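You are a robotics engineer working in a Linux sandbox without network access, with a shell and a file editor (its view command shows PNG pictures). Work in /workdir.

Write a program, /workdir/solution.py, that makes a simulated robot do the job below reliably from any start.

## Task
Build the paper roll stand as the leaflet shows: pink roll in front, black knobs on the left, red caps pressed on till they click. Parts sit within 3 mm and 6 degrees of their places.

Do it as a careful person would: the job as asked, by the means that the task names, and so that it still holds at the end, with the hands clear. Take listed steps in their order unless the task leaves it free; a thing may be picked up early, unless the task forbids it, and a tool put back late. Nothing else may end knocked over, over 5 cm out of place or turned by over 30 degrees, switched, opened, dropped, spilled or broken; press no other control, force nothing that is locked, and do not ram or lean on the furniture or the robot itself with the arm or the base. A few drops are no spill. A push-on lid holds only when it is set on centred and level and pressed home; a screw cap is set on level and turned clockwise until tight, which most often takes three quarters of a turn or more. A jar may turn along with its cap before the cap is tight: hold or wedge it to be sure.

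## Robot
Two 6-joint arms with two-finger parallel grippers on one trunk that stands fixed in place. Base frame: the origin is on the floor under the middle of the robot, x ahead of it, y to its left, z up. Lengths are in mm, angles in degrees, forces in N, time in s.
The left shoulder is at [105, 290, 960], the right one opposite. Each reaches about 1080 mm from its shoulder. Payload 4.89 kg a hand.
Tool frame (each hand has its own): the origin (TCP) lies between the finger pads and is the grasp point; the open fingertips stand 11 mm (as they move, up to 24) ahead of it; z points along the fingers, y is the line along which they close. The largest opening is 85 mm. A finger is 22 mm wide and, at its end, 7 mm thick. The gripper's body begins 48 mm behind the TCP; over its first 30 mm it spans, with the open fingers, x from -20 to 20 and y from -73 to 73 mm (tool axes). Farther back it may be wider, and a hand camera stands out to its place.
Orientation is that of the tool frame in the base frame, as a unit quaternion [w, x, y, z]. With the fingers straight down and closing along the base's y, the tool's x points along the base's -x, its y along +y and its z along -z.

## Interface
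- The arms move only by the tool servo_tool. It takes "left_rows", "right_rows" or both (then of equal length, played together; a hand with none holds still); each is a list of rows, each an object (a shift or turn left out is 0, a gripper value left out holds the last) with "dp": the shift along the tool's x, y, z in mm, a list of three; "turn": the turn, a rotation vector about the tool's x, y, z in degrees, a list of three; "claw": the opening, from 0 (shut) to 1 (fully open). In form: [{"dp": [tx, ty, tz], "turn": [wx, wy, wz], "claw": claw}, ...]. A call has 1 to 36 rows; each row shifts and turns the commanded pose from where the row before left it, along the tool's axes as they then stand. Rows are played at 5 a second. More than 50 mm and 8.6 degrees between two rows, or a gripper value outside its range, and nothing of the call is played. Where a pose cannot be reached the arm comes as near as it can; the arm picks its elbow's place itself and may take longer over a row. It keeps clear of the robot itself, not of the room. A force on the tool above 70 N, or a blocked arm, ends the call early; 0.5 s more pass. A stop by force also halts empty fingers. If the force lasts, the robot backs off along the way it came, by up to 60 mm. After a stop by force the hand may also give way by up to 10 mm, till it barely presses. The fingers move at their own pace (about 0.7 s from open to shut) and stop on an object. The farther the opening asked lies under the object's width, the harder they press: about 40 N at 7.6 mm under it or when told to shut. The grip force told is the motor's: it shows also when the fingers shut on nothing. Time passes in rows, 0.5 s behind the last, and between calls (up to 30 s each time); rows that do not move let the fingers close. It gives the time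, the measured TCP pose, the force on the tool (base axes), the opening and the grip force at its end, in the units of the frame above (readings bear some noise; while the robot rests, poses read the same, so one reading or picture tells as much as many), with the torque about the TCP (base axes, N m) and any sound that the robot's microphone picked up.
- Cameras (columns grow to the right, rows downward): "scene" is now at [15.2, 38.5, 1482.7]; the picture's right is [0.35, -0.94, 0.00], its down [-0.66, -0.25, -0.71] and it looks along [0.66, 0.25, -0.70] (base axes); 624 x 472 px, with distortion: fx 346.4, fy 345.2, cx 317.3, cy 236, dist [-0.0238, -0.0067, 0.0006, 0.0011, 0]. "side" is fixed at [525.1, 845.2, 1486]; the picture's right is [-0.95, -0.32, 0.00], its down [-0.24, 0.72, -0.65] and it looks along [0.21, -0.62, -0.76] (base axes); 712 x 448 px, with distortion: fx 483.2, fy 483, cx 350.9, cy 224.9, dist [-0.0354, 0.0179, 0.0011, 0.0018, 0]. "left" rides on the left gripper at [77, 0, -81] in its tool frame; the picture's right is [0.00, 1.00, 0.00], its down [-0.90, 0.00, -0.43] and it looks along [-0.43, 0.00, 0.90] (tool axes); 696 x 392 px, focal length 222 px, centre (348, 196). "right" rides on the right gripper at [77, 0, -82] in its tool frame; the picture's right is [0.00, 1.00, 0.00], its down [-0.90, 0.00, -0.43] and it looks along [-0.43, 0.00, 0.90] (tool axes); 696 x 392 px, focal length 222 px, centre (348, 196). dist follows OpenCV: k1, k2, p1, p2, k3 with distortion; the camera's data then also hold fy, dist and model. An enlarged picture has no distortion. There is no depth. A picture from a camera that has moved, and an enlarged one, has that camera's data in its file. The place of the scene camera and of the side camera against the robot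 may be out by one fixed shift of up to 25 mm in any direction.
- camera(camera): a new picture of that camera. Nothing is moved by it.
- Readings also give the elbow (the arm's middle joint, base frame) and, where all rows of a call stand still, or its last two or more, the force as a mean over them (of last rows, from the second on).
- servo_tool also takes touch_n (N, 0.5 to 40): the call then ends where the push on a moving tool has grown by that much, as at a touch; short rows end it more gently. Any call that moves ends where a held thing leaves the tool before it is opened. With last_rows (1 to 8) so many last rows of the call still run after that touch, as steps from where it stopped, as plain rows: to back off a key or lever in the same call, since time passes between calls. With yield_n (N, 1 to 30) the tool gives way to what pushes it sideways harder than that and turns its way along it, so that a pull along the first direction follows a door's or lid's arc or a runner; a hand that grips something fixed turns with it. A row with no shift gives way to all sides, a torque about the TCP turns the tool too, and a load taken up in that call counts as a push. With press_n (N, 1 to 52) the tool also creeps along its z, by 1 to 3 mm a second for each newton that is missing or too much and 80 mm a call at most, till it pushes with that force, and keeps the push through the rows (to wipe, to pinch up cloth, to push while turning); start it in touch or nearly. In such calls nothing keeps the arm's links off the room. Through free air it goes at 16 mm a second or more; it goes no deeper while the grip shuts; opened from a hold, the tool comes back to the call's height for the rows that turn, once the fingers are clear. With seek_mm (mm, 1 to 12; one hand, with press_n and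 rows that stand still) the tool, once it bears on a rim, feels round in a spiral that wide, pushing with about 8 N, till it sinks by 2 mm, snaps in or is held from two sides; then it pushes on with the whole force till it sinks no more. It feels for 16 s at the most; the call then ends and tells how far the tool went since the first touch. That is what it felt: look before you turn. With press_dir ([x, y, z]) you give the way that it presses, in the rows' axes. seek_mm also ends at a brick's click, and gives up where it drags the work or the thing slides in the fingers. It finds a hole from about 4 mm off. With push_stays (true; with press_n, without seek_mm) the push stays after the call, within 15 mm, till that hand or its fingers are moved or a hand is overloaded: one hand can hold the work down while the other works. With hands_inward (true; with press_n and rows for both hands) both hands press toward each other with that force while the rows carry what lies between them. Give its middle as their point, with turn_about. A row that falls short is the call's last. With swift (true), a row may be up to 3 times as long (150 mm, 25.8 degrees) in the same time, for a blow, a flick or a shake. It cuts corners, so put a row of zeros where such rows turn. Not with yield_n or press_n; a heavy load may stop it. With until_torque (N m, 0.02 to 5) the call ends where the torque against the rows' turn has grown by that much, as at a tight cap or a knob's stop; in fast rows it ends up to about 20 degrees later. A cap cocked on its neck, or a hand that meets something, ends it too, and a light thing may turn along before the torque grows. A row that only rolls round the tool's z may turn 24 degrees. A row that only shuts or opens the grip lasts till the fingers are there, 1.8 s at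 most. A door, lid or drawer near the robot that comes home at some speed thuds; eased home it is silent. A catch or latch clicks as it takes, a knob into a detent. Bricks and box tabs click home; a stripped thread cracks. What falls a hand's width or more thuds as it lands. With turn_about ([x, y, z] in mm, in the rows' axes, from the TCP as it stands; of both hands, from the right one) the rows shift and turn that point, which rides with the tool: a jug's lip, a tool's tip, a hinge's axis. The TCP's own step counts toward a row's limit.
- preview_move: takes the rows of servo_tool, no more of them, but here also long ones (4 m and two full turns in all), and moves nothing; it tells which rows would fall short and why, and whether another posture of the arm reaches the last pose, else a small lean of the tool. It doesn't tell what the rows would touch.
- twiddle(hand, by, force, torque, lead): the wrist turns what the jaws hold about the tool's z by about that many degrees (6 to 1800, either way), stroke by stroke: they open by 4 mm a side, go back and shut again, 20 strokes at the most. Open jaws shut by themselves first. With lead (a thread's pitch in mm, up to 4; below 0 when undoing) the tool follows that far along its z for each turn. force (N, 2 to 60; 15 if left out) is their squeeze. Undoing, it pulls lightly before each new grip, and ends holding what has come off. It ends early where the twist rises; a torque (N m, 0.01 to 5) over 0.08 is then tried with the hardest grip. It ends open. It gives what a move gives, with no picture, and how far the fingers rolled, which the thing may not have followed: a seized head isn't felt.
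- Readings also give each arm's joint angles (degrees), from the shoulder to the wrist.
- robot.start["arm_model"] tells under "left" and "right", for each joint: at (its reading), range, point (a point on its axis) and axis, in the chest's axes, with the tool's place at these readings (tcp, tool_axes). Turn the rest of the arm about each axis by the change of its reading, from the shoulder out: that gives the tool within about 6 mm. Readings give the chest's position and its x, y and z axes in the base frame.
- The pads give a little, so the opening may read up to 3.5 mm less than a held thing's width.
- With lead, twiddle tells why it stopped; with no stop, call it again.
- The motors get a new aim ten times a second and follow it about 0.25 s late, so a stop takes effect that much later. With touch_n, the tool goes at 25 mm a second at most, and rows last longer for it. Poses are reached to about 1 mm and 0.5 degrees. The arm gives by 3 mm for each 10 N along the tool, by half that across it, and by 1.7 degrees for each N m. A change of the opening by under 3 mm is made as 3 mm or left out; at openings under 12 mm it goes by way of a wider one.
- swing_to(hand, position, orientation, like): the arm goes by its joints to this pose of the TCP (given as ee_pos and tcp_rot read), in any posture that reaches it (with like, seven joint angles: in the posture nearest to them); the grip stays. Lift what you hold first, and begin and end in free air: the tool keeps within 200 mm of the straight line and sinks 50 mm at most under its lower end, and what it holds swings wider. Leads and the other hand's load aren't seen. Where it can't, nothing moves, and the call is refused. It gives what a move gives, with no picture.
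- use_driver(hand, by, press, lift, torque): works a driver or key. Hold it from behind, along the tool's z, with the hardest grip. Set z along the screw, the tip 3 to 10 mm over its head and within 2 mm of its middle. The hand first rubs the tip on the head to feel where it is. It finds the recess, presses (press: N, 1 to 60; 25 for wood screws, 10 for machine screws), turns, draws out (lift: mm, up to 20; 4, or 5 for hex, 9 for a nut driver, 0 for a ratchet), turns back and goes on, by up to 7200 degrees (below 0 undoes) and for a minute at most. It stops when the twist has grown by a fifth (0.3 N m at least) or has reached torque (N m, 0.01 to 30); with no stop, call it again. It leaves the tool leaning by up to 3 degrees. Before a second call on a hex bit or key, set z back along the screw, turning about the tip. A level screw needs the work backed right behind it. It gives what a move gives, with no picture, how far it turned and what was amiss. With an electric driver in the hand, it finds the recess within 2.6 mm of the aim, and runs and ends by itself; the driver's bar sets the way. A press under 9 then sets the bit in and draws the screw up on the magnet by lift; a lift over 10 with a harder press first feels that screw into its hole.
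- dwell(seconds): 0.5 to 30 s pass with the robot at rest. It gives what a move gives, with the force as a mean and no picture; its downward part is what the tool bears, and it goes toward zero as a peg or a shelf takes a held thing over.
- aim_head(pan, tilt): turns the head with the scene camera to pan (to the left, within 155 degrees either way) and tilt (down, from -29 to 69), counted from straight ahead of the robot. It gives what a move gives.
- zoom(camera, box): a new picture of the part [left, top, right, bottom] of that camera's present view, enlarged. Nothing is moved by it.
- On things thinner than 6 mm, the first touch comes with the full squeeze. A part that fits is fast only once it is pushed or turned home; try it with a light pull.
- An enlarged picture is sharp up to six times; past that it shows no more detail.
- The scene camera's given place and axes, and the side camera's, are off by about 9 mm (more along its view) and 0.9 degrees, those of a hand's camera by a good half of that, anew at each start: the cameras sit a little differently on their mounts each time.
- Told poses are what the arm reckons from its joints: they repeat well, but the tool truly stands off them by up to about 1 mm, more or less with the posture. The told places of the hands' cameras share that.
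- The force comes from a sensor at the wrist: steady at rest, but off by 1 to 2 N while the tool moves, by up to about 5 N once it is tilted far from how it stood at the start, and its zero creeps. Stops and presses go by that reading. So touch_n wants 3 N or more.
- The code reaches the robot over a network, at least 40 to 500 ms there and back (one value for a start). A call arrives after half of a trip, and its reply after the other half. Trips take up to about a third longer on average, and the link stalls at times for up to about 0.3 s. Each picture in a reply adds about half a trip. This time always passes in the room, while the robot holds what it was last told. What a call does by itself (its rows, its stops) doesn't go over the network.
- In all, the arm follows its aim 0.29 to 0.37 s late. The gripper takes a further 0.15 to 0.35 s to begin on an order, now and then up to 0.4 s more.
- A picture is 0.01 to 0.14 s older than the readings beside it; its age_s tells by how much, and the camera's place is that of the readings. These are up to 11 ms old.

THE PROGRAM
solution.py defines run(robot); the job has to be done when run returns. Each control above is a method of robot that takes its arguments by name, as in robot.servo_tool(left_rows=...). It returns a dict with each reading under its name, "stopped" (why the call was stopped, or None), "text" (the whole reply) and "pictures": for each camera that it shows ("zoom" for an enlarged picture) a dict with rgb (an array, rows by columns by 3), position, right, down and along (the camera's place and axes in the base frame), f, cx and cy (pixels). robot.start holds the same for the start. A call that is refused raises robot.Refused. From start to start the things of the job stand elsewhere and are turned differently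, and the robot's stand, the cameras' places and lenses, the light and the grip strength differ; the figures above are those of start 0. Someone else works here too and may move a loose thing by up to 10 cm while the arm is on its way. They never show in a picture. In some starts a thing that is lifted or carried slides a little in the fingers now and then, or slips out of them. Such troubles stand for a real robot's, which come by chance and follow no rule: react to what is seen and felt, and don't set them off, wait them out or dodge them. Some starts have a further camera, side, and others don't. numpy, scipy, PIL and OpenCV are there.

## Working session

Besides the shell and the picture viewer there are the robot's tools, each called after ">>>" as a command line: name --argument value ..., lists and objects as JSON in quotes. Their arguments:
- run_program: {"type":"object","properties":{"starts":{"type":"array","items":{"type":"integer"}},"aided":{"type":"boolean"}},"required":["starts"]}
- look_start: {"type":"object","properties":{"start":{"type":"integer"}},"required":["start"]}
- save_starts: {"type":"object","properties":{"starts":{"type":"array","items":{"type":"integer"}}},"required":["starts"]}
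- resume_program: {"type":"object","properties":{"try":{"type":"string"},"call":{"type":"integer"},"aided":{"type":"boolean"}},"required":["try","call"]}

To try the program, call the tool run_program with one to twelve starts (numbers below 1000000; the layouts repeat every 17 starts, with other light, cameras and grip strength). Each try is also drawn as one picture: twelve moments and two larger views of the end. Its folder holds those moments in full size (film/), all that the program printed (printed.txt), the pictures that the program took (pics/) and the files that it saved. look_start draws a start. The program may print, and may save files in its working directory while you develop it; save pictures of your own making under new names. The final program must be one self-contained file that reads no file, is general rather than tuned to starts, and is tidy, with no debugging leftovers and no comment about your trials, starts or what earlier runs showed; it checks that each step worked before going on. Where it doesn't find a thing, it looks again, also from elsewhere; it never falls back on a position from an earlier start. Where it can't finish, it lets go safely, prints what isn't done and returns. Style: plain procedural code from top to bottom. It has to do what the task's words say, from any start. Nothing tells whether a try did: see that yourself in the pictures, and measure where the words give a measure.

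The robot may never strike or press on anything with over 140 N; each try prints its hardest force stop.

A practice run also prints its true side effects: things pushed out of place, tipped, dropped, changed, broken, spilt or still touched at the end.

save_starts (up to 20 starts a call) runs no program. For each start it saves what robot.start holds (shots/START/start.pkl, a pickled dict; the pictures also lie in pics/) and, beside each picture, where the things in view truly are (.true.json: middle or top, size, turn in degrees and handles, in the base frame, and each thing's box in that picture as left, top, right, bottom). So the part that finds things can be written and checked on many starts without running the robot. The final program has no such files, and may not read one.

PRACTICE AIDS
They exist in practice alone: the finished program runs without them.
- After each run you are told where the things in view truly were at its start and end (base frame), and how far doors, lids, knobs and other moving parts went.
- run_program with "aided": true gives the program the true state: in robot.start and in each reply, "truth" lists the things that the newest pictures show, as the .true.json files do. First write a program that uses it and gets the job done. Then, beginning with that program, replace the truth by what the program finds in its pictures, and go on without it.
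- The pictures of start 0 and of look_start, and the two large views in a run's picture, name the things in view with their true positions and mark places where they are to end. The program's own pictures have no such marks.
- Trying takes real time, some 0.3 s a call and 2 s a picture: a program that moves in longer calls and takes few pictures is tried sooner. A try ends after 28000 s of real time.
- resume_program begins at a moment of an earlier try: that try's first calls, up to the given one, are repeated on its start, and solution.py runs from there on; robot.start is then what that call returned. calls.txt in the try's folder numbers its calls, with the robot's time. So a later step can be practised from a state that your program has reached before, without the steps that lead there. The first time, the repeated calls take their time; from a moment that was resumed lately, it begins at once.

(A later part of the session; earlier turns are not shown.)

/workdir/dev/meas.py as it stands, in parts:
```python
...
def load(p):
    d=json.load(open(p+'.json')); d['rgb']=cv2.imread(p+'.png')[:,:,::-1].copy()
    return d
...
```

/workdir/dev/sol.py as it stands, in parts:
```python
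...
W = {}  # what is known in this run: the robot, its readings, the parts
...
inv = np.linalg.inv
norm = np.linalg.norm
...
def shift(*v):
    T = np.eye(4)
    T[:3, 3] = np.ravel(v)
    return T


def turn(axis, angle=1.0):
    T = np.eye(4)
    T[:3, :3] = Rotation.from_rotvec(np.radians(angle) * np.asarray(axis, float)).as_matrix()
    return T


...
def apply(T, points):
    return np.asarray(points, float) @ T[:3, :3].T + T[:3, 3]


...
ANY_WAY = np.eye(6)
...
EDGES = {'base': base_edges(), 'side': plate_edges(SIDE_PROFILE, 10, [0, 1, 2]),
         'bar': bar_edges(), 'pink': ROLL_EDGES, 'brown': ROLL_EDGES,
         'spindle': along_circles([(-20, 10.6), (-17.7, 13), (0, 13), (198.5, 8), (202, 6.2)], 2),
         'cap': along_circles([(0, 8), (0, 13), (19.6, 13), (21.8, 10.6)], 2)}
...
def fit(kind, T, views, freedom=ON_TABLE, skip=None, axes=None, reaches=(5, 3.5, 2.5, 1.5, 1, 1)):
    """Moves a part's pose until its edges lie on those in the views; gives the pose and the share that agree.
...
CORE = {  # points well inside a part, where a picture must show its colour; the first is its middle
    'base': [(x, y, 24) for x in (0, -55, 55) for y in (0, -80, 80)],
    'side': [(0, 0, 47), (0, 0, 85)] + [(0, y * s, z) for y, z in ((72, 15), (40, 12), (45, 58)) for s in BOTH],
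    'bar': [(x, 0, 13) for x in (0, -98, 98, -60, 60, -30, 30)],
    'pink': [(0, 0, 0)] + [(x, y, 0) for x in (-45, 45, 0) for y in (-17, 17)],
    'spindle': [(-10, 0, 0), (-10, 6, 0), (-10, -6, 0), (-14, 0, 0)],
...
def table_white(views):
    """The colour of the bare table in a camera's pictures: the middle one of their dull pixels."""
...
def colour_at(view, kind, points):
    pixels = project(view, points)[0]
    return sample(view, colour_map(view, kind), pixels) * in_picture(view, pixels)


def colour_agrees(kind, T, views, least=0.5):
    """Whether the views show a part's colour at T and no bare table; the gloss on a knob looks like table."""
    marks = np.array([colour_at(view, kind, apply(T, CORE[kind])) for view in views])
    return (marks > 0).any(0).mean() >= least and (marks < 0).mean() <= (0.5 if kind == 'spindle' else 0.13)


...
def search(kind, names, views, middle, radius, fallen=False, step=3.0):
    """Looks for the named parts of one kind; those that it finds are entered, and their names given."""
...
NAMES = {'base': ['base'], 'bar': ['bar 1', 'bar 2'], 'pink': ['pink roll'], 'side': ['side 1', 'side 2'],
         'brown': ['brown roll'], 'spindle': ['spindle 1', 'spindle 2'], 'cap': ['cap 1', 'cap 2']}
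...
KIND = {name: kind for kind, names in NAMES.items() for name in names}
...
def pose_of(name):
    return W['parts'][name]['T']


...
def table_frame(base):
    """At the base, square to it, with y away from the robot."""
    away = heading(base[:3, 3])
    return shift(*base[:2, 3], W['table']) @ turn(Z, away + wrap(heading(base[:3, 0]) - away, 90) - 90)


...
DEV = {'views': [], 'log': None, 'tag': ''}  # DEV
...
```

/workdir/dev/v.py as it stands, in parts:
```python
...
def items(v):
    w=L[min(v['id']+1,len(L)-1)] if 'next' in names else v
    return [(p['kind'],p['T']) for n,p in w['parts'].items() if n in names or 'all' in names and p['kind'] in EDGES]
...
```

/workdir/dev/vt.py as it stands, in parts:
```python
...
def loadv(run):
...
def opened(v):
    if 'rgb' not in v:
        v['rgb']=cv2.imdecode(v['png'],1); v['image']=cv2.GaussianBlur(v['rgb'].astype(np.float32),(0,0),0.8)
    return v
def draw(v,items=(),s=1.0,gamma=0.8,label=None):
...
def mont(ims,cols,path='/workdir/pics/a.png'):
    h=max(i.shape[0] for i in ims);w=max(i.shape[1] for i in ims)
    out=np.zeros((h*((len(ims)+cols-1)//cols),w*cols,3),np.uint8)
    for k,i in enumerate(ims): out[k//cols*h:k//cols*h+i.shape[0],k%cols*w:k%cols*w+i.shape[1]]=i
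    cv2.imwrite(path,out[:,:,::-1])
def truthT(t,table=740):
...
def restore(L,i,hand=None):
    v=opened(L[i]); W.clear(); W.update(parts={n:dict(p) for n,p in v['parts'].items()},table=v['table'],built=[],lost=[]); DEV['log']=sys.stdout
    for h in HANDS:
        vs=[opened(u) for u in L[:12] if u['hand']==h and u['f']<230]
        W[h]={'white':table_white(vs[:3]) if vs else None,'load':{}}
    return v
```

View /workdir/pics/a.png

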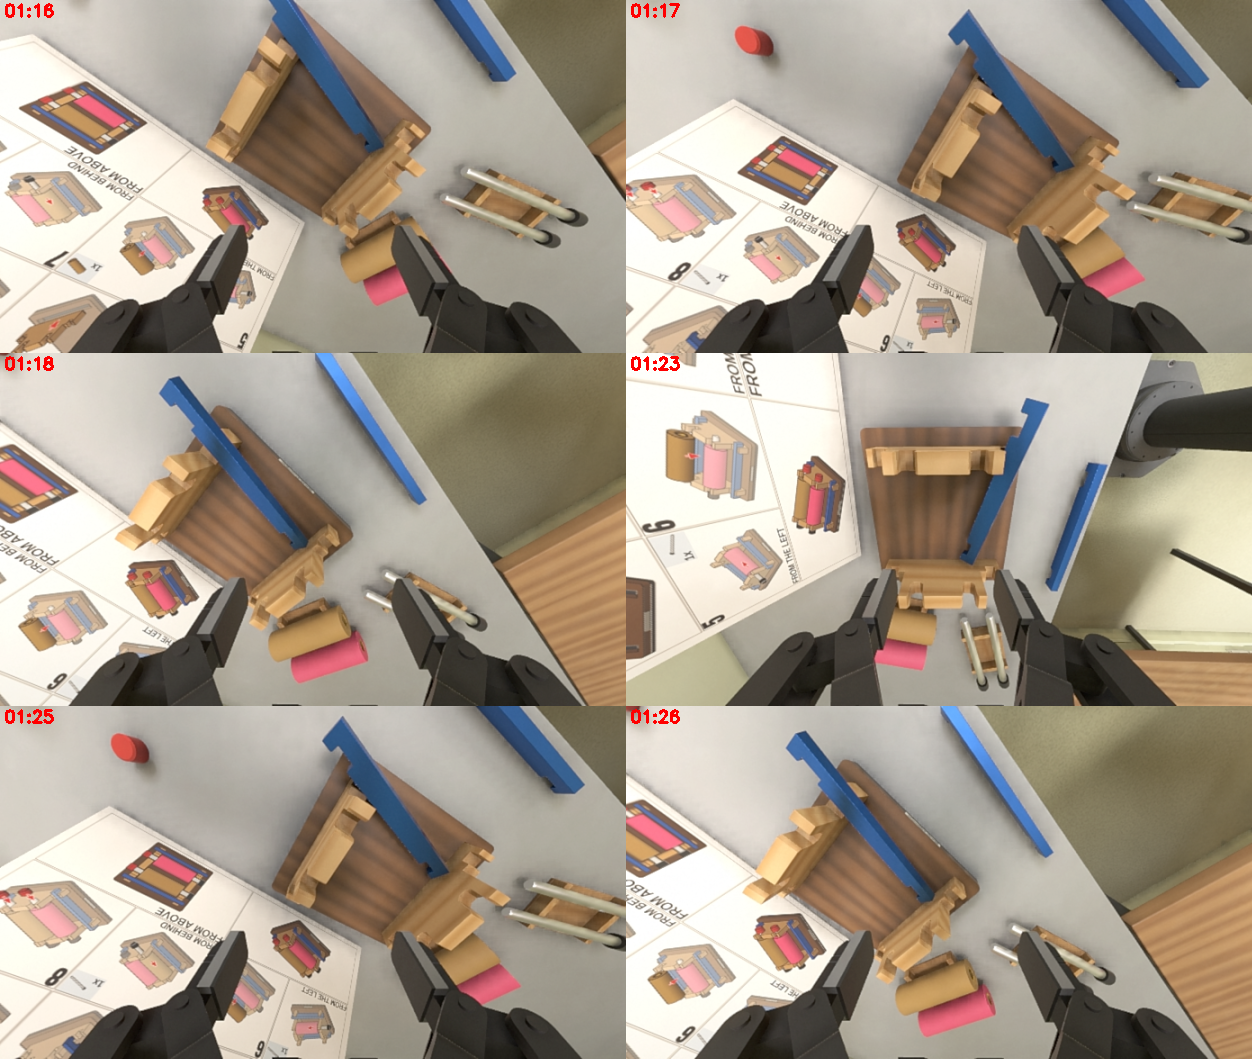

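```bash
cd /workdir; grep -H "slipped" runs/*/log.txt | cut -c1-150; ls runs | wc -l; cat src/c_vision.py | sed -n 1,288p
```

```text
runs/019_start41/log.txt:[88|43] TROUBLE side 2 slipped out of the fingers
runs/019_start41/log.txt:[110|57] TROUBLE side 2 slipped out of the fingers
runs/019_start44/log.txt:[81|30] TROUBLE side 1 slipped out of the fingers
runs/020_start41/log.txt:[204|98] TROUBLE bar 1 slipped out of the fingers
runs/020_start41/log.txt:[367|179] TROUBLE pink roll slipped out of the fingers
runs/020_start41/log.txt:[464|226] TROUBLE brown roll slipped out of the fingers
runs/024_start8/log.txt:[390|182] TROUBLE pink roll slipped out of the fingers
runs/025_start2/log.txt:[117|43] TROUBLE bar 2 slipped out of the fingers
runs/026_start100/log.txt:[149|73] TROUBLE bar 1 slipped out of the fingers
runs/026_start101/log.txt:[127|57] TROUBLE bar 2 slipped out of the fingers
runs/026_start109/log.txt:[456|202] TROUBLE brown roll slipped out of the fingers
73
# ---------------------------------------------------------------- pictures

MOUNT = frame([77, 0, -81], [-0.4301, 0, 0.9028], [-0.9028, 0, -0.4301])
FOCAL, COLUMNS, ROWS = 222.0, 696, 392
ON_TABLE = np.eye(6)[[0, 1, 5]]  # freedoms of a fit: shifts along, then turns about the three axes
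ON_LEVEL = np.eye(6)[[0, 1, 2, 5]]
IN_PINCH = np.eye(6)[[0, 2, 4]]
ANY_WAY = np.eye(6)
FIXED = np.zeros((1, 6))


def make_view(picture, hand=None):
    rgb = np.asarray(picture['rgb'])
    f, cx, cy = picture['f'], picture['cx'] - 0.5, picture['cy'] - 0.5
    if picture.get('dist') is not None:
        lens = np.array([[f, 0, cx], [0, picture.get('fy', f), cy], [0, 0, 1]])
        rgb = cv2.undistort(rgb, lens, np.array(picture['dist']), None, np.array([[f, 0, cx], [0, f, cy], [0, 0, 1]]))
    view = {'f': f, 'centre': np.array([cx, cy]), 'size': np.array(rgb.shape[1::-1]), 'hand': hand,
            'image': cv2.GaussianBlur(rgb.astype(np.float32), (0, 0), 0.8)}
    if hand:
        view.update(tool=W[hand]['T'], opening=W[hand]['opening'], T=W[hand]['T'] @ W[hand]['mount'])
    else:
        view['T'] = frame(picture['position'], picture['along'], np.array(picture['down']))
    dev_view(view, rgb)  # DEV
    return view


def project(view, points):
    q = (points - view['T'][:3, 3]) @ view['T'][:3, :3]
    depth = np.maximum(q[..., 2], 1.0)
    return view['f'] * q[..., :2] / depth[..., None] + view['centre'], depth


def in_picture(view, pixels, border=3):
    return ((pixels > border) & (pixels < view['size'] - 1 - border)).all(-1)


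def planned_view(hand, tool):
    """The geometry of the whole picture that the hand's camera would take with the tool at that pose."""
    size = np.array([COLUMNS, ROWS])
    return {'T': tool @ W[hand]['mount'], 'f': FOCAL, 'centre': size / 2, 'size': size, 'hand': hand, 'tool': tool,
            'opening': 85}


def snap(hand, points=None, margin=12.0):
    """A picture of the hand's camera, enlarged round the points if some are given."""
    if points is not None:
        pixels, depth = project(planned_view(hand, W[hand]['T']), np.asarray(points))
        pad = (margin * FOCAL / depth)[:, None]
        low = np.clip((pixels - pad).min(0), 0, [COLUMNS, ROWS])
        high = np.clip((pixels + pad).max(0), 0, [COLUMNS, ROWS])
        half = np.array([COLUMNS, ROWS]) / 2 * max(*((high - low) / [COLUMNS, ROWS]), 0.2)
        if half[0] < 0.45 * COLUMNS:
            middle = np.clip((low + high) / 2, half, [COLUMNS, ROWS] - half)
            corners = [int(round(v)) for v in (*(middle - half), *(middle + half))]
            return make_view(call('zoom', camera=hand, box=corners)['pictures']['zoom'], hand)
    return make_view(call('camera', camera=hand)['pictures'][hand], hand)


def along_lines(lines, gap):
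    """Points and directions along straight edges."""
    points, directions = [np.zeros((0, 3))], [np.zeros((0, 3))]
    for a, b in np.array(lines, float):
        count = max(1, int(round(norm(b - a) / gap)))
        points.append(a + (b - a) * ((np.arange(count) + 0.5) / count)[:, None])
        directions.append(np.tile(unit(b - a), (count, 1)))
    return np.vstack(points), np.vstack(directions)


def along_circles(circles, gap):
    """Points and directions along circles round the x axis."""
    points, directions = [], []
    for x, radius in circles:
        a = np.linspace(0, 2 * np.pi, int(2 * np.pi * radius / gap), endpoint=False)
        points.append(np.c_[np.full(len(a), x), radius * np.cos(a), radius * np.sin(a)])
        directions.append(np.c_[0 * a, -np.sin(a), np.cos(a)])
    return np.vstack(points), np.vstack(directions)


def plate_edges(half_profile, half_thickness, order):
    """Edges of a plate with a mirrored profile; order sorts (across, along, up) into (x, y, z)."""
    profile = half_profile + [(-a, b) for a, b in half_profile[::-1]]
    lines = [((-half_thickness, *p), (half_thickness, *p)) for p in profile]
    for p, q in zip(profile, profile[1:] + profile[:1]):
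        if norm(np.subtract(p, q)) > 5.5:
            lines += [((s * half_thickness, *p), (s * half_thickness, *q)) for s in BOTH]
    return along_lines(np.array(lines)[..., order], 3.5)


def base_edges():
    lines = []
    for s in BOTH:
        lines += [((-106, 100 * s, z), (106, 100 * s, z)) for z in (0, 24)]
        lines += [((115 * s, -91, z), (115 * s, 91, z)) for z in (0, 24)]
        lines += [((x * s, -84, 24), (x * s, 84, 24)) for x in (72.65, 93.45)]
        lines += [((74 * s, 85.43 * t, 24), (92 * s, 85.43 * t, 24)) for t in BOTH]
    return along_lines(lines, 5)


def finger_edges(opening):
    h, lines = opening / 2, []
    for s in BOTH:
        lines += [((-10.88, s * h, -18.6), (-10.88, s * h, 5.4)), ((-6, s * h, 11.36), (6, s * h, 11.36)),
                  ((10.88, s * (h + 6.69), -23.6), (10.88, s * (h + 6.69), 5.4)),
                  ((10.88, s * (h + 1.6), -23.6), (10.88, s * (h + 1.6), 5.4)),
                  ((10.88, s * (h + 2), -25.97), (10.88, s * (h + 6.5), -25.97)),
                  ((9.58, s * (h + 1.5), 10.06), (9.58, s * (h + 6), 10.06))]
    return along_lines(lines, 1.0)


def bar_edges():
    """Only its ends tell where a bar lies along itself, so they get many points."""
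    ends = along_lines([((106 * s, -4, 22), (106 * s, 4, 22)) for s in BOTH], 0.5)
    return [np.vstack(pair) for pair in zip(plate_edges(BAR_PROFILE, 6, [1, 0, 2]), ends)]


ROLL_EDGES = along_circles([(70 * s, r) for s in BOTH for r in (26, 12)], 3)
EDGES = {'base': base_edges(), 'side': plate_edges(SIDE_PROFILE, 10, [0, 1, 2]),
         'bar': bar_edges(), 'pink': ROLL_EDGES, 'brown': ROLL_EDGES,
         'spindle': along_circles([(-20, 10.6), (-17.7, 13), (0, 13), (198.5, 8), (202, 6.2)], 2),
         'cap': along_circles([(0, 8), (0, 13), (19.6, 13), (21.8, 10.6)], 2)}


def own_edges(kind, T, view):
    """The edges of a part at T that face the camera: points on them and their directions."""
    points, directions = EDGES[kind]
    eye = apply(inv(T), view['T'][:3, 3])
    for axis, centre, half in SOLIDS[kind]:
        if axis is not None and norm(eye[1:]) > half[1] + 1:
            around = np.arctan2(eye[2], eye[1]) + np.arccos(half[1] / norm(eye[1:])) * np.array(BOTH)
            rim = half[1] * np.c_[np.cos(around), np.sin(around)]
            lines = [((centre[0] - half[0] + 2, *p), (centre[0] + half[0] - 2, *p)) for p in rim]
            more = along_lines(lines, 2 if half[0] < 20 else 4)
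            points, directions = np.vstack([points, more[0]]), np.vstack([directions, more[1]])
    seen = ~blocked(SOLIDS[kind], eye, points, -0.7 if kind in ('spindle', 'cap') else -0.25)
    return apply(T, points[seen]), directions[seen] @ T[:3, :3].T


def outline(kind, T, view, skip=None):
    """The edges of a part at T that the view shows; with skip, the other known parts hide them too."""
    if kind == 'fingers':
        points, directions = finger_edges(view['opening'])
        return apply(T, points), directions @ T[:3, :3].T
    if kind == 'stand':
        change = T @ inv(W['parts']['base']['T'])
        members = [name for name in W['built'] if W['parts'][name]['kind'] in ('side', 'bar')]
        edges = [outline(W['parts'][name]['kind'], W['parts'][name]['T'], view, [name]) for name in ['base', *members]]
        return apply(change, np.vstack([e[0] for e in edges])), np.vstack([e[1] for e in edges]) @ change[:3, :3].T
    points, directions = own_edges(kind, T, view)
    seen = ~hidden(view, points, skip)
    return points[seen], directions[seen]


def hidden(view, points, skip):
    covers = [(gripper_solids(view['opening']), view['tool'], 1.2)] if view['hand'] else []
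    if skip is not None:
        covers += [(SOLIDS[p['kind']], p['T'], 0.6) for name, p in W['parts'].items()
                   if name not in skip and p['kind'] in EDGES]
    out = ~in_picture(view, project(view, points)[0])
    for solids, T, grow in covers:
        back = inv(T)
        out |= blocked(solids, apply(back, view['T'][:3, 3]), apply(back, points), grow)
    return out


def edge_normals(view, points, directions):
    pixels, depth = project(view, points)
    tangent = unit(project(view, points + 0.1 * directions)[0] - pixels)
    return pixels, tangent[..., ::-1] * [-1, 1], depth


def edge_offsets(view, pixels, normals, reach):
    """How far along each normal the picture's nearest strong edge lies, and whether there is one."""
    steps = np.arange(-int(2 * reach) - 3, int(2 * reach) + 3.1) / 2
    spots = pixels[:, None] + steps[:, None] * normals[:, None]
    colours = np.stack([map_coordinates(view['image'][..., k], [spots[..., 1], spots[..., 0]], order=1, mode='nearest')
                        for k in range(3)], -1)
    slope = norm(colours[:, 2:] - colours[:, :-2], axis=-1)
    a, b, c, steps = slope[:, :-2], slope[:, 1:-1], slope[:, 2:], steps[2:-2]
    merit = np.where((b >= a) & (b > c) & (b > 4.5), np.sqrt(b) * np.exp(-(steps / reach) ** 2), 0)
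    best = np.arange(len(pixels)), merit.argmax(1)
    a, b, c = a[best], b[best], c[best]
    return steps[best[1]] + 0.25 * (a - c) / np.minimum(a - 2 * b + c, -1e-6), merit[best] > 0


def fit(kind, T, views, freedom=ON_TABLE, skip=None, axes=None, reaches=(5, 3.5, 2.5, 1.5, 1, 1)):
    """Moves a part's pose until its edges lie on those in the views; gives the pose and the share that agree.

    The freedoms count along the given axes (a pose, whose origin is the pivot), else upright at the part.
    """
    agree = 0.0
    axes = shift(T[:3, 3]) if axes is None else axes
    shifts, turns = freedom[:, :3] @ axes[:3, :3].T, freedom[:, 3:] @ axes[:3, :3].T
    for reach in reaches:
        slopes, offsets, scales, total = [], [], [], 0
        for view in views:
            points, directions = outline(kind, T, view, skip)
            if len(points) < 5:
                continue
            pixels, normals, depth = edge_normals(view, points, directions)
            span = max(1.5, reach * view['f'] / np.median(depth))
            offset, found = edge_offsets(view, pixels, normals, span)
            speeds = shifts[:, None] + np.cross(np.radians(turns)[:, None], points - axes[:3, 3])
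            slope = 100 * ((project(view, points + 0.01 * speeds)[0] - pixels) * normals).sum(-1).T
            slopes.append(slope[found])
            offsets.append(offset[found])
            scales.append(np.full(found.sum(), max(0.45, span / 4)))
            total += len(points)
        if sum(map(len, offsets)) < 12:
            return T, 0.0
        slopes, offsets, scales = np.vstack(slopes), np.concatenate(offsets), np.concatenate(scales)
        change = np.zeros(len(freedom))
        for narrow in (2.0, 1.4, 1.0, 1.0):
            weights = 1 / (1 + ((offsets - slopes @ change) / (narrow * scales)) ** 2)
            weighted = slopes.T * weights
            change = np.linalg.solve(weighted @ slopes + 0.5 * np.eye(len(freedom)), weighted @ offsets)
        T = shift(axes[:3, 3] + change @ shifts) @ turn(change @ turns) @ shift(-axes[:3, 3]) @ T
        agree = (abs(offsets - slopes @ change) < 1.5 * scales).sum() / total
    return T, agree


def edge_map(view, blur):
    """The picture's edges as a field of doubled angles, each of about unit strength."""
    if ('edges', blur) not in view:
        gx, gy = (cv2.Sobel(view['image'], cv2.CV_32F, *d, scale=1 / 8) for d in ((1, 0), (0, 1)))
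        xx, yy, xy = (gx * gx).sum(-1), (gy * gy).sum(-1), (gx * gy).sum(-1)
        strength = xx + yy
        field = np.dstack([xx - yy, 2 * xy]) / (strength + 0.3 * cv2.dilate(strength, np.ones((5, 5))) + 30)[..., None]
        view['edges', blur] = cv2.GaussianBlur(field, (0, 0), blur)
    return view['edges', blur]


def sample(view, image, pixels):
    spots = np.clip(np.rint(pixels), 0, view['size'] - 1).astype(int)
    return image[spots[..., 1], spots[..., 0]]


def edge_scores(view, points, directions, offsets, blur):
    """For each of many offsets of the points, the sum of how well they lie on the picture's edges."""
    n = edge_normals(view, points + offsets.mean(0), directions)[1]
    doubled = np.c_[n[:, 0] ** 2 - n[:, 1] ** 2, 2 * n[:, 0] * n[:, 1]]
    pixels = project(view, points + offsets[:, None])[0]
    return ((sample(view, edge_map(view, blur), pixels) * doubled).sum(-1) * in_picture(view, pixels)).sum(1)


def fit_widely(kind, T, views, freedom, skip, axes, far=15, angle=6):
    """Like fit, but if that is in doubt, it tries shifts and turns up to these limits to start from."""
    best = fit(kind, T, views, freedom, skip, axes)
    if best[1] > 0.85 or not far:
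        return best
    shifts = [row[:3] @ axes[:3, :3].T for row in freedom if row[:3].any()][:2]
    pivots = [row[3:] @ axes[:3, :3].T for row in freedom if row[3:].any()][-1:]
    steps = np.arange(-far, far + 0.1, max(1.5, far / 40))
    offsets = np.array(list(itertools.product(steps, repeat=len(shifts)))) @ shifts
    edges = [outline(kind, T, view, skip) for view in views]
    found = []
    for a in np.arange(-angle, angle + 0.1, max(1.5, angle / 18)) if pivots else [0]:
        change = shift(axes[:3, 3]) @ turn((pivots or [Z])[0], a) @ shift(-axes[:3, 3])
        scores = np.zeros(len(offsets))
        for view, (points, directions) in zip(views, edges):
            keep = slice(None, None, 1 + len(points) // 150)
            if len(points):
                scores += edge_scores(view, apply(change, points[keep]), directions[keep] @ change[:3, :3].T, offsets, 2.5)
        found.append((scores.max(), shift(offsets[scores.argmax()]), change))
    for _, moved, turned in sorted(found, key=lambda item: -item[0])[:4]:
        trial = fit(kind, moved @ turned @ T, views, freedom, skip, moved @ axes, (3.5, 2.5, 1.5, 1, 1))
        if trial[1] > best[1] + 0.03:
            best = trial
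    return best


def calibrate_camera(hand):
    """Finds how the hand's camera sits on its mount from a picture of the open fingers."""
    W[hand]['mount'] = MOUNT
    view = make_view(call('zoom', camera=hand, box=[174, 196, 522, 392])['pictures']['zoom'], hand)
    tool = view['tool']
    points, directions = outline('fingers', tool, view)
    offsets = np.array(list(itertools.product(np.arange(-16, 16.1, 1.0), repeat=3)))
    scores = np.concatenate([edge_scores(view, points[::2], directions[::2], part, 2.0)
                             for part in np.array_split(offsets, 12)])
    fits = [fit('fingers', shift(offsets[k]) @ tool, [view], ANY_WAY, reaches=(1.2, 1, 0.8, 0.6, 0.5, 0.4, 0.4, 0.4))
            for k in np.argsort(-scores)[:8]]
    seen_at, agree = max(fits, key=lambda result: result[1])
    W[hand]['mount'] = inv(seen_at) @ view['T']
    log('camera', hand, (inv(MOUNT) @ W[hand]['mount'])[:3, 3], rotvec(inv(MOUNT) @ W[hand]['mount']), agree)  # DEV
    return agree > 0.6 and apart(MOUNT, W[hand]['mount'])[1] < 4
```

```bash
cd /workdir; cat dev/s.py | head -40; cat src/y_dev.py; ls runs | tr '\n' ' '; ls shots | tr '\n' ' '
```

```text
import sys,glob,re
for d in sorted(glob.glob(f'/workdir/runs/{sys.argv[1]}*')):
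    L=open(d+'/log.txt').read().split('\n')[:-1]
    print('==',d.split('/')[-1],L[-1][:10])
    out=[]
    for l in L:
        m=re.match(r'\[(\d+)\|(\d+)\] (.*)',l)
        if not m: continue
        t,n,s=m.groups()
        if s.startswith('TROUBLE'): out.append(f'[{t}] {s}')
        elif s.startswith('in hand'):
            v=[float(x) for x in re.findall(r'-?\d+\.\d*',s[s.index('['):])]
            if max(map(abs,v[:3]))>2.5 or max(map(abs,v[3:6]))>2: out.append(f'[{t}] {s}')
        elif s.startswith('seat'):
            v=[float(x) for x in re.findall(r'-?\d+\.\d*',s[s.index('['):])]
            if v[2]>2.5: out.append(f'[{t}] {s[:s.index("]")+1]}')
        elif s.startswith(('seek','drag ')): out.append(f'[{t}] {s[:70]}')
        elif 'left the tool' in s or 'thud' in s or 'leaves' in s: out.append(f'[{t}] {s[-120:]}')
    print('\n'.join(re.sub(' +',' ',o) for o in out))
    mis=[l for l in L if 'misfits' in l]
    if mis: print(re.sub("[' ]",'',mis[-1]))
import pickle, time  # DEV
DEV = {'views': [], 'log': None, 'tag': ''}  # DEV
np.set_printoptions(suppress=True, precision=2, linewidth=200)  # DEV


def log(*words):  # DEV
    if DEV['log'] is None: DEV['log'] = open('log.txt', 'w')  # DEV
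    words = [round(float(w), 2) if isinstance(w, (float, np.floating)) else w for w in words]  # DEV
    print(f"[{W.get('reply', {}).get('t', 0):.0f}|{DEV.get('n', 0)}]", *words, file=DEV['log'], flush=True)  # DEV


def dev_call(control, arguments, reply):  # DEV
    DEV['n'] = DEV.get('n', 0) + 1  # DEV
    if reply.get('truth'): DEV['truth'] = reply['truth']  # DEV
    extra = [l for l in reply['text'].split('\n') if l and not l.startswith(('t:', 'left_', 'right_', 'chest', 'head pan', 'left joints', 'right joints'))]  # DEV
    if control == 'servo_tool' and (extra or len(arguments) > 1):  # DEV
        h = 'left' if 'left_rows' in arguments else 'right'  # DEV
        log('   ', h, {k: v for k, v in arguments.items() if 'rows' not in k}, W[h]['T'][:3, 3], 'F', W[h]['force'], 'w', W[h]['opening'], ' | '.join(extra).replace('; the commanded pose now lies on the row\'s line, as far along as the tool got', '')[:330])  # DEV


def dev_view(view, rgb):  # DEV
    if DEV.get('off'): return  # DEV
    d = {k: v for k, v in view.items() if k != 'image'}  # DEV
    d.update(png=cv2.imencode('.png', rgb)[1], truth=DEV.get('truth'), parts={n: dict(p) for n, p in W.get('parts', {}).items()}, n=DEV.get('n', 0), table=W.get('table'))  # DEV
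    view['id'] = d['id'] = len(DEV['views']); DEV['views'].append(0)  # DEV
    with open('views.pkl', 'ab') as f: pickle.dump(d, f)  # DEV




def save_state(tag):  # DEV
    pickle.dump({k: v for k, v in W.items() if k != 'robot'}, open(f'W_{tag}.pkl', 'wb')); log('SAVED', tag)  # DEV


def load_state(robot, path, n):  # DEV
    W.update(pickle.load(open(path, 'rb'))); W['robot'] = robot; DEV['n'] = n  # DEV


002_start0 003_start0 004_start0 005_start0 005_start1 005_start5 005_start8 006_start17 006_start26 007_start26 008_start18 008_start19 008_start21 008_start25 008_start28 008_start31 009_start17 010_start17 011_start17 012_start17 013_start17 014_start17 015_start17 016_start17 016_start18 017_start17 017_start18 018_start35 018_start36 018_start37 018_start38 018_start39 018_start40 019_start41 019_start43 019_start44 019_start45 019_start46 019_start50 019_start53 019_start55 020_start41 020_start44 020_start59 020_start64 020_start65 020_start70 021_start73 021_start77 021_start79 021_start82 021_start83 021_start84 023_start77 024_start0 024_start13 024_start16 024_start8 025_start12 025_start13 025_start2 026_start100 026_start101 026_start102 026_start103 026_start104 026_start105 026_start106 026_start107 026_start108 026_start109 026_start110 026_start111 0 1 10 11 12 13 14 15 16 2 3 4 5 6 7 77 8 9 
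```

```bash
cd /workdir; cat src/b_motion.py; sed -n 1,219p src/a_shapes.py
```

```text
# ---------------------------------------------------------------- the arms

HANDS = ('left', 'right')
UPPER_ARM, FOREARM, WRIST_OFFSET, WRIST_LINK, WRIST_TO_TCP, HOUSING = 425, 392, 134, 100, 242, 68
NEAREST = 300  # of the wrist to the shoulder's axis


def other(hand):
    return HANDS[hand == 'left']


def shoulder(hand):
    return np.array(W['model'][hand]['point'][0]) + W['chest']


def posture(hand, T):
    """Reach to spare, the roll of the last joint, and the places of the wrist's three housings."""
    side = 1 if hand == 'left' else -1
    z = T[:3, 2]
    wrist = T[:3, 3] - WRIST_TO_TCP * z
    out = wrist - shoulder(hand)
    pan = np.arctan2(out[1], out[0]) + side * np.arcsin(min(1, WRIST_OFFSET / norm(out[:2])))
    ahead, across = np.array([np.cos(pan), np.sin(pan), 0]), np.array([-np.sin(pan), np.cos(pan), 0])
    link = np.cross(z, across)
    if norm(link) < 0.35:
        return -100.0, 0.0, [wrist]
    link = unit(link)
    joint = out - WRIST_LINK * link
    spare = UPPER_ARM + FOREARM - np.hypot(joint @ ahead, joint[2]) if norm(out[:2]) > NEAREST else -100.0
    roll = np.degrees(np.arctan2(np.cross(T[:3, 0], link) @ z, -link @ T[:3, 0]))
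    return spare, roll, [wrist, wrist - WRIST_LINK * link, wrist - WRIST_LINK * link + side * WRIST_OFFSET * across]


def spare_reach(hand, T):
    spare, roll = posture(hand, T)[:2]
    return min(spare, 2 * (170 - abs(roll)))


def drawn_in(hand, T, spare=10):
    """The pose T, brought toward the shoulder if it lies out of reach, or away from it if it lies too near."""
    out = (apply(T, [0, 0, -WRIST_TO_TCP]) - shoulder(hand)) * [1, 1, 0]
    T = shift(unit(out) * max(0, NEAREST + 1 - norm(out))) @ T
    for _ in range(6):
        lack = spare - posture(hand, T)[0]
        if lack < 0.5 or lack == spare + 100:
            break
        T = shift(unit((shoulder(hand) - T[:3, 3]) * [1, 1, 0]) * lack) @ T
    return T


def wrist_clearance(hand, T, skip, limit):
    housings = np.array(posture(hand, T)[2])
    return min(gap_to_parts(housings, skip, limit + HOUSING), housings[:, 2].min() - W['table']) - HOUSING


def clearance(hand, T, opening, skip=(), limit=40.0):
    """The least distance of the gripper and the wrist from the table and the known things."""
    points = apply(T, hand_skin(opening))
    return min(gap_to_parts(points, skip, limit), wrist_clearance(hand, T, skip, limit), points[:, 2].min() - W['table'] + 2)


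def take_in(reply):
    if 'left_ee_pos' not in reply:
        return reply
    W['reply'] = reply
    for hand in HANDS:
        w, x, y, z = reply[hand + '_tcp_rot']
        T = shift(reply[hand + '_ee_pos'])
        T[:3, :3] = Rotation.from_quat([x, y, z, w]).as_matrix()
        arm = W[hand]
        arm.update(T=T, opening=reply[hand + '_gripper_width'], force=np.array(reply[hand + '_force'], float))
        for name, in_hand in arm['load'].items():
            W['parts'][name]['T'] = T @ in_hand
    return reply


def call(control, **arguments):
    try:
        reply = take_in(getattr(W['robot'], control)(**arguments))
    except W['robot'].Refused as refusal:
        raise Trouble(f'{control} was refused: {refusal}')
    dev_call(control, arguments, reply)  # DEV
    return reply


def rows_for(start, poses):
    rows = []
    for T in poses:
        step = inv(start) @ T
        rows.append({'dp': step[:3, 3].tolist(), 'turn': rotvec(step).tolist()})
        start = T
    return rows


def settle_aim(hand, weight):
    """Rows start from the commanded pose, which is not told: keep an estimate of it near the readings."""
    arm = W[hand]
    error = inv(arm['aim']) @ arm['T']
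    arm['aim'] = arm['aim'] @ shift(weight * error[:3, 3]) @ turn(rotvec(error), weight)


def check_load(hand):
    arm = W[hand]
    if arm['load'] and arm['opening'] < arm['held width'] - 4.5:
        names, arm['load'] = list(arm['load']), {}
        W['lost'] += names
        raise Trouble(f'{names[0]} slipped out of the fingers')


def play(hand, poses, opening=None, loaded=False, **options):
    """Moves the tool through closely spaced poses; returns why it was stopped, if it was."""
    arm = W[hand]
    poses = list(poses) + [poses[-1]] * (0 if options else 2)
    for first in range(0, len(poses), 36):
        batch = poses[first:first + 36]
        rows = rows_for(arm['aim'], batch)
        if opening is not None:
            rows[0]['claw'] = float(np.clip(opening / 85, 0, 1))
        reply = call('servo_tool', **{hand + '_rows': rows}, **options)
        arm['aim'] = batch[-1]
        if reply['stopped'] or 'press_n' in options:
            arm['aim'], arm['samples'] = arm['T'], 0
        check_load(hand)
        if reply['stopped'] or 'press_n' in options:
            return reply['stopped']
    if not loaded:
        far_off = apart(arm['aim'], arm['T'])[0] > 3
        arm['samples'] = 1 if far_off else min(arm['samples'] + 1, 6)
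        settle_aim(hand, 1 / arm['samples'])
    return None


def spaced(A, B, step, extra_turn=0):
    length, angle = apart(A, B)
    angle = abs(extra_turn) + angle
    return between(A, B, int(max(length / step, angle / min(7, step / 4), 0.5) + 0.999), extra_turn)


def slide(hand, T, step=20.0, **options):
    """Straight to T."""
    return play(hand, spaced(W[hand]['aim'], T, step), **options)


def set_fingers(hand, opening):
    call('servo_tool', **{hand + '_rows': [{'claw': float(np.clip(opening / 85, 0, 1))}, {}, {}]})


def room_at(hand, T, opening=None):
    """Clearance of the hand, as it is and with that opening, and of what it carries, with the tool at T."""
    load, now = W[hand]['load'], W[hand]['opening']
    room = clearance(hand, T, now, load, 25)
    if opening is not None and abs(opening - now) > 3:
        room = min(room, clearance(hand, T, opening, load, 25))
    for name, in_hand in load.items():
        points = apply(T @ in_hand, SKIN[W['parts'][name]['kind']][::3])
        room = min(room, gap_to_parts(points, [*load, 'leaflet'], 25), points[:, 2].min() - W['table'])
    return room


def route(hand, goal, opening):
    """Legs up, across and down to the goal, no higher than it takes to keep clear of the known things."""
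    start = W[hand]['aim']
    ends = min(room_at(hand, start, opening), room_at(hand, goal, opening))
    step = 30 if W[hand]['load'] else 45
    lowest = min(start[2, 3], goal[2, 3])
    for rise in (0, 30, 60, 90, 130, 170, 220, 280):
        up, over = (drawn_in(hand, shift(0, 0, max(0, lowest + rise - T[2, 3])) @ T, 5) for T in (start, goal))
        for extra_turn in (0, 360, -360):
            across = [drawn_in(hand, T, 5) for T in spaced(up, over, step * 0.8, extra_turn)]
            across = [T for A, B in zip([up] + across, across) for T in spaced(A, B, step * 1.01)]
            spares, rolls = np.array([posture(hand, T)[:2] for T in [start] + across + [goal]]).T
            if abs(np.diff(rolls)).max() < 90 and abs(rolls[1:]).max() < 173 and spares[1:].min() > 0:
                break
        else:
            continue
        wanted = min(18, ends - 1) if rise == 0 else 18
        if all(room_at(hand, T, opening) > wanted for T in [up] + across):
            legs = [spaced(start, up, step), across, spaced(over, goal, step)]
            if all(room_at(hand, T, opening) > min(5, ends - 1) for T in legs[0] + legs[2]):
                return [leg for leg, a in zip(legs, (start, up, over)) if max(apart(a, leg[-1])) > 0.2]
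    raise Trouble(f'no clear way for the {hand} hand')


def travel(hand, goal, opening=None):
    """Goes to the goal through free air."""
    legs = route(hand, goal, opening)
    for leg in legs:
        if play(hand, leg, opening):
            raise Trouble(f'the {hand} hand was stopped on its way')
    if not legs and opening is not None:
        set_fingers(hand, opening)
    if apart(W[hand]['T'], goal)[0] > 8:
        raise Trouble(f'the {hand} hand fell short of its goal')


"""Builds the paper roll stand: sides, bars, pink roll, brown roll, caps.

Lengths are in mm, angles in degrees, forces in N.  Poses are 4x4 matrices in the robot's base frame.
The stand's own frame has its origin under the middle of the base board, x to the right and y to the back.
"""
import itertools

import cv2
import numpy as np
from scipy.ndimage import map_coordinates
from scipy.spatial import ConvexHull
from scipy.spatial.transform import Rotation


class Trouble(Exception):
    """A step did not work out."""


W = {}  # what is known in this run: the robot, its readings, the parts


# ---------------------------------------------------------------- poses

X, Y, Z = np.eye(3)
inv = np.linalg.inv
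norm = np.linalg.norm


def unit(v):
    v = np.asarray(v, float)
    return v / np.maximum(norm(v, axis=-1, keepdims=True), 1e-9)


def shift(*v):
    T = np.eye(4)
    T[:3, 3] = np.ravel(v)
    return T


def turn(axis, angle=1.0):
    T = np.eye(4)
    T[:3, :3] = Rotation.from_rotvec(np.radians(angle) * np.asarray(axis, float)).as_matrix()
    return T


def frame(origin, z, y):
    """The pose at origin with its z along z and its y as near to y as it can be."""
    z = unit(z)
    y = unit(y - z * np.dot(y, z))
    T = shift(origin)
    T[:3, :3] = np.c_[np.cross(y, z), y, z]
    return T


def apply(T, points):
    return np.asarray(points, float) @ T[:3, :3].T + T[:3, 3]


def rotvec(T):
    return np.degrees(Rotation.from_matrix(T[:3, :3]).as_rotvec())


def heading(v):
    return np.degrees(np.arctan2(v[1], v[0]))


def wrap(angle, period=360):
    return (angle + period / 2) % period - period / 2


def apart(A, B):
    """Distance and angle between two poses."""
    return norm(A[:3, 3] - B[:3, 3]), norm(rotvec(inv(A) @ B))


def between(A, B, count, extra_turn=0):
    """Poses from A (left out) to B; the turn about the vertical may be made longer by extra_turn."""
    q = Rotation.from_matrix(B[:3, :3] @ A[:3, :3].T).as_quat()
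    yaw = wrap(2 * np.degrees(np.arctan2(q[2], q[3])))
    lean = rotvec(turn(Z, -yaw) @ B @ inv(A))
    poses = []
    for t in np.arange(1, count + 1) / count:
        T = turn(Z, t * (yaw + extra_turn)) @ turn(lean, t) @ A
        T[:3, 3] = A[:3, 3] + t * (B[:3, 3] - A[:3, 3])
        poses.append(T)
    return poses


# ---------------------------------------------------------------- shapes of the parts and of the gripper

def box(x0, x1, y0, y1, z0, z1):
    low, high = np.array([x0, y0, z0], float), np.array([x1, y1, z1], float)
    return None, (low + high) / 2, abs(high - low) / 2


def rod(axis, start, end, radius):
    half = np.full(3, float(radius))
    half[axis] = abs(end - start) / 2
    return axis, np.eye(3)[axis] * (start + end) / 2, half


BOTH = (-1, 1)
SOLIDS = {
    'base': [box(-115, 115, -100, 100, 0, 10), box(-72.6, 72.6, -100, 100, 0, 24)]
    + [box(93.4 * s, 115 * s, -100, 100, 0, 24) for s in BOTH]
    + [box(-115, 115, 85.4 * s, 100 * s, 0, 24) for s in BOTH],
    'side': [box(-10, 10, -w, w, 0, top) for w, top in ((85, 33), (64.5, 45), (55, 68), (25.3, 95))]
    + [box(-10, 10, a * s, b * s, 0, top) for a, b, top in ((77.5, 85, 45), (42.7, 55, 95)) for s in BOTH],
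    'bar': [box(-106, 106, -6, 6, 8, 22), box(-72.4, 72.4, -6, 6, 0, 22)]
    + [box(93.6 * s, 106 * s, -6, 6, 0, 22) for s in BOTH],
    'pink': [rod(0, -70, 70, 26)],
    'brown': [rod(0, -70, 70, 26)],
    'spindle': [rod(0, -20, 0, 13), rod(0, -1, 202, 8)],
    'cap': [rod(0, 0, 22, 13)],
    'rest': [box(-60, 60, -40, 40, 0, 6)] + [box(48 * s, 60 * s, -40, 40, 0, 22) for s in BOTH],
    'cradle': [box(-50, 50, -72, 72, 0, 20)],
    'leaflet': [box(-400, 400, 15 * k, 200, 0, 45 * (k + 1)) for k in range(6)],
    'neighbours': [box(0, 300, -300, 300, 0, 100)],
}
SIDE_PROFILE = [(23.05, 95), (25.35, 90.5), (25.35, 72.3), (29.7, 68), (38.3, 68), (42.65, 72.3), (42.65, 90.5),
                (44.95, 95), (55, 95), (55, 45), (63.5, 45), (64.5, 43.5), (64.5, 33), (77.5, 33), (77.5, 43.5),
                (78.5, 45), (85, 45), (85, 0.6)]
BAR_PROFILE = [(106, 22), (106, 0), (94.6, 0), (93.6, 2), (93.6, 8), (72.4, 8), (72.4, 2), (71.4, 0)]
WIDTH = {'side': 20, 'bar': 12, 'pink': 52, 'brown': 52, 'spindle': 16, 'cap': 26}
POST = 50.7  # the width of the post between a side's slots

SIDE_X, SIDE_Z = 83, 10  # the places of the parts in the stand's frame
BAR_Y, BAR_Z = 71, 35
AXLE_Y, AXLE_Z = 34, 86
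KNOB_X, CAP_X = -95, 95


def fingertip(opening):
    """How far the fingertips stand ahead of the TCP."""
    return np.sqrt(57.15 ** 2 - (opening / 2 - 5.2) ** 2) - 32.8


def gripper_solids(opening):
    h, tip = opening / 2, fingertip(opening)
    solids = [box(-15, 15, -42, 42, -105, -52), rod(2, -200, -101, 39), box(-55, -30, -13, 13, -121, -83)]
    for s in BOTH:
        solids += [box(-11, 11, s * h, s * (h + 7.3), tip - 37.5, tip),
                   box(-7.5, 7.5, s * (h + 6), s * (h + 13.7), tip - 37.5, tip - 6.5),
                   box(-14, 14, s * (h + 1), s * (h + 32), tip - 52, tip - 35),
                   box(-19, 19, s * 9, s * max(h + 32, 67), -95, tip - 45)]
    return solids


def skin(solids, fine=5.0):
    """Points on the surfaces of solids, closer together on small ones."""
    points = []
    for axis, centre, half in solids:
        gap = fine * (1 if half.min() < 8 else 2.2)
        grid = np.stack(np.meshgrid(*[np.linspace(-1, 1, int(np.ceil(2 * h / gap)) + 1) for h in half]), -1)
        grid = grid[abs(grid).max(-1) == 1]
        if axis is not None:
            across = np.arange(3) != axis
            grid[:, across] = unit(grid[:, across]) * abs(grid[:, across]).max(1, keepdims=True)
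        points.append(centre + grid * half)
    return np.vstack(points)


SKIN = {kind: skin(solids) for kind, solids in SOLIDS.items()}
BOUNDS = {kind: (points.min(0), points.max(0)) for kind, points in SKIN.items()}
HAND_SKIN = {}


def hand_skin(opening):
    key = int(round(opening))
    if key not in HAND_SKIN:
        HAND_SKIN[key] = skin(gripper_solids(key) + [box(35, 98, -13, 13, -116, -84)])
    return HAND_SKIN[key]


def distance(solids, points):
    """Signed distance from points to the nearest of the solids."""
    nearest = np.full(len(points), np.inf)
    for axis, centre, half in solids:
        p = points - centre
        d = abs(p) - half
        if axis is not None:
            d = np.c_[d[:, axis], norm(np.delete(p, axis, 1), axis=1) - half[axis - 1]]
        nearest = np.minimum(nearest, norm(np.maximum(d, 0), axis=1) + np.minimum(d.max(1), 0))
    return nearest


def blocked(solids, eye, points, grow):
    """For each point, whether one of the solids, grown by that much, lies between it and the eye."""
    ray = points - eye
    ray[abs(ray) < 1e-9] = 1e-9
    hit = np.zeros(len(points), bool)
    for axis, centre, half in solids:
        start, size = eye - centre, half + grow
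        a, b = (-size - start) / ray, (size - start) / ray
        enter, leave = np.minimum(a, b).max(1), np.maximum(a, b).min(1)
        if axis is not None:
            o, d = np.delete(start, axis), np.delete(ray, axis, 1)
            length = (d * d).sum(1)
            middle = -(d @ o) / length
            room = middle ** 2 - (o @ o - size[axis - 1] ** 2) / length
            root = np.sqrt(np.maximum(room, 0))
            enter, leave = np.maximum(enter, middle - root), np.minimum(leave, middle + root)
        hit |= (enter < leave) & (enter < 1) & (leave > 0)
    return hit


def gap_to_parts(points, skip=(), limit=40.0):
    """The least distance from points to the known things, at most limit."""
    least = limit
    for name, part in W['parts'].items():
        if name not in skip:
            local = apply(inv(part['T']), points)
            low, high = BOUNDS[part['kind']]
            near = ((local > low - least) & (local < high + least)).all(1) if least > 0 else np.ones(len(local), bool)
            if near.any():
                least = min(least, distance(SOLIDS[part['kind']], local[near]).min())
    return least
```

```bash
cd /workdir; cat > dev/surv.py <<'E'
"""offline survey: python dev/surv.py runs..."""
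import sys,json,os; sys.path.insert(0,'/workdir/dev')
from vt import *
import io
def truth(layout):
    things={}
    for f in glob.glob(f'/workdir/shots/{layout}/pics/*.true.json'):
        d=json.load(open(f)); d=d['things'] if isinstance(d,dict) else d
        for t in d:
            if 'centre' in t: things[(t['name'],tuple(np.round(t['centre'])))]=t
    out=[]
    for t in things.values():
        k,T=truthT(t)
        if k in EDGES: out.append((k,T))
    return out
if __name__=='__main__':
  for r in sys.argv[1:]:
    d=glob.glob(f'/workdir/runs/{r}')[0]; L=loadv(d); n=int(d.split('start')[-1])
    views=[opened(v) for v in L[:12] if v['hand'] and v['f']<230][:3]
    hand=views[0]['hand']
    W.clear(); W.update(parts={},table=740.0,built=[],lost=[]); DEV['log']=io.StringIO()
    W[hand]={'white':table_white(views),'load':{}}
    tr=truth(n%17); tb=[T for k,T in tr if k=='base'][0]
    table=table_frame(tb); W['table frame']=table
    for kind,names in NAMES.items():
        search(kind,names,views,table[:3,3],520)
    s=[]
    for name in KIND:
        if name not in W['parts']: s.append(f'{name} MISSING'); continue
        T=pose_of(name); k=KIND[name]
        m=apply(T,CORE[k][0]); err=min([norm(apply(U,CORE[k][0])-m) for kk,U in tr if kk==k] or [-1])
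        marks=np.array([colour_at(v,k,apply(T,CORE[k])) for v in views])
        share=np.sort((marks>0).mean(1))[::-1]
        if err>12 or share[1]<0.3: s.append(f'{name} err {err:.0f} at {apply(inv(table),m)[:2].round()} share {share.round(2)}')
    print(r,'|',' ; '.join(s),flush=True)
E
python - <<'E'
import json,glob
f=glob.glob('/workdir/shots/5/pics/*.true.json')[0]; d=json.load(open(f)); print(type(d), str(d)[:400])
E
export OMP_NUM_THREADS=1; (python dev/surv.py 026_start100 026_start101 026_start102 026_start103 026_start104 026_start105 > /tmp/a.txt 2>&1 &  python dev/surv.py 026_start106 026_start107 026_start108 026_start109 026_start110 026_start111 > /tmp/b.txt 2>&1; wait); cat /tmp/a.txt /tmp/b.txt
```

```text
<class 'dict'> {'time_s': 0.0, 'things': [{'name': 'roll stand base', 'centre': [843.0, 213.0, 752.0], 'size': [230.0, 200.0, 24.0], 'yaw': -83.0, 'tilt': 0, 'foot_top_z': [740.0, 764.0], 'box': [213, 167, 320, 255]}, {'name': 'slotted side', 'centre': [709.0, 38.0, 787.0], 'size': [20.0, 170.0, 95.0], 'yaw': -91.0, 'tilt': 0, 'foot_top_z': [740.0, 835.0], 'box': [303, 125, 378, 167]}, {'name': 'notched bar', 'c
026_start100 | 
026_start101 | cap 1 err 3 at [324.  24.] share [1. 0. 0.]
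026_start102 | spindle 1 err 2 at [-384. -193.] share [1. 0. 0.]
026_start103 | spindle 1 err 0 at [-372. -175.] share [1.   0.25 0.  ] ; cap 2 err 1 at [334. -82.] share [1.   0.29 0.  ]
026_start104 | cap 2 err 1 at [264. -38.] share [1. 0. 0.]
026_start105 | cap 2 err 0 at [325. -66.] share [1. 0. 0.]
026_start106 | 
026_start107 | bar 2 MISSING ; cap 2 err 2 at [ 267. -188.] share [1.   0.14 0.  ]
026_start108 | cap 2 err 1 at [305. -61.] share [1.   0.29 0.  ]
026_start109 | bar 2 MISSING ; spindle 1 MISSING ; spindle 2 MISSING ; cap 2 err 0 at [ 343. -140.] share [1.   0.14 0.  ]
026_start110 | 
026_start111 | brown roll err 403 at [171. 266.] share [0.57 0.   0.  ] ; spindle 1 err 2 at [-435. -129.] share [1. 0. 0.]
```

```bash
cd /workdir; cat > /tmp/t1.py <<'E'
import sys; sys.path.insert(0,'/workdir/dev')
from vt import *
L=loadv('026_start101'); v=restore(L,17); W['built']=['side 1','side 2']
views=[opened(L[i]) for i in (17,18,19,20)]
W['parts'].pop('bar 2')
res=[]
for yaw in (-147,33):
  for tilt in (-12,12):
    for roll in range(0,360,30):
        T=shift(678,-479,792)@turn(Z,yaw)@turn(Y,tilt)@turn(X,roll)@shift(0,0,-11)
        for reaches in ((9,7,5,5),(5,3.5,2.5,1.5,1,1)):
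            T,a=fit('bar',T,views[:2],ANY_WAY,(),shift(apply(T,CORE['bar'][0])),reaches)
        res.append((a,yaw,tilt,roll,T))
res.sort(key=lambda r:-r[0])
for r in res[:10]: print(round(r[0],2),r[1:4],apply(r[4],[0,0,11]),r[4][:3,0],r[4][2,:3],colour_agrees('bar',r[4],views[:2]))
mont([draw(v,[('bar',res[0][4])],1.0) for v in views],2)
E
OMP_NUM_THREADS=1 python /tmp/t1.py
```

```text
0.8 (-147, -12, 60) [ 677.32 -478.09  791.67] [-0.83 -0.53  0.17] [0.17 0.9  0.4 ] True
0.8 (-147, -12, 90) [ 677.32 -478.09  791.67] [-0.83 -0.53  0.17] [0.17 0.9  0.4 ] True
0.8 (33, 12, 270) [ 677.32 -478.09  791.67] [ 0.83  0.53 -0.17] [-0.17 -0.9   0.4 ] True
0.8 (33, 12, 300) [ 677.32 -478.09  791.67] [ 0.83  0.53 -0.17] [-0.17 -0.9   0.4 ] True
0.58 (-147, -12, 240) [ 677.6  -477.79  791.8 ] [-0.83 -0.53  0.17] [ 0.17 -0.9  -0.4 ] True
0.58 (-147, -12, 270) [ 677.6  -477.79  791.8 ] [-0.83 -0.53  0.17] [ 0.17 -0.9  -0.4 ] True
0.58 (33, 12, 90) [ 677.6  -477.79  791.8 ] [ 0.83  0.53 -0.17] [-0.17  0.9  -0.4 ] True
0.58 (33, 12, 120) [ 677.6  -477.79  791.8 ] [ 0.83  0.53 -0.17] [-0.17  0.9  -0.4 ] True
0.51 (-147, -12, 150) [ 677.81 -477.95  791.92] [-0.83 -0.53  0.17] [ 0.17  0.88 -0.45] True
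0.51 (33, 12, 210) [ 677.81 -477.95  791.92] [ 0.83  0.53 -0.17] [-0.17 -0.88 -0.45] True
```

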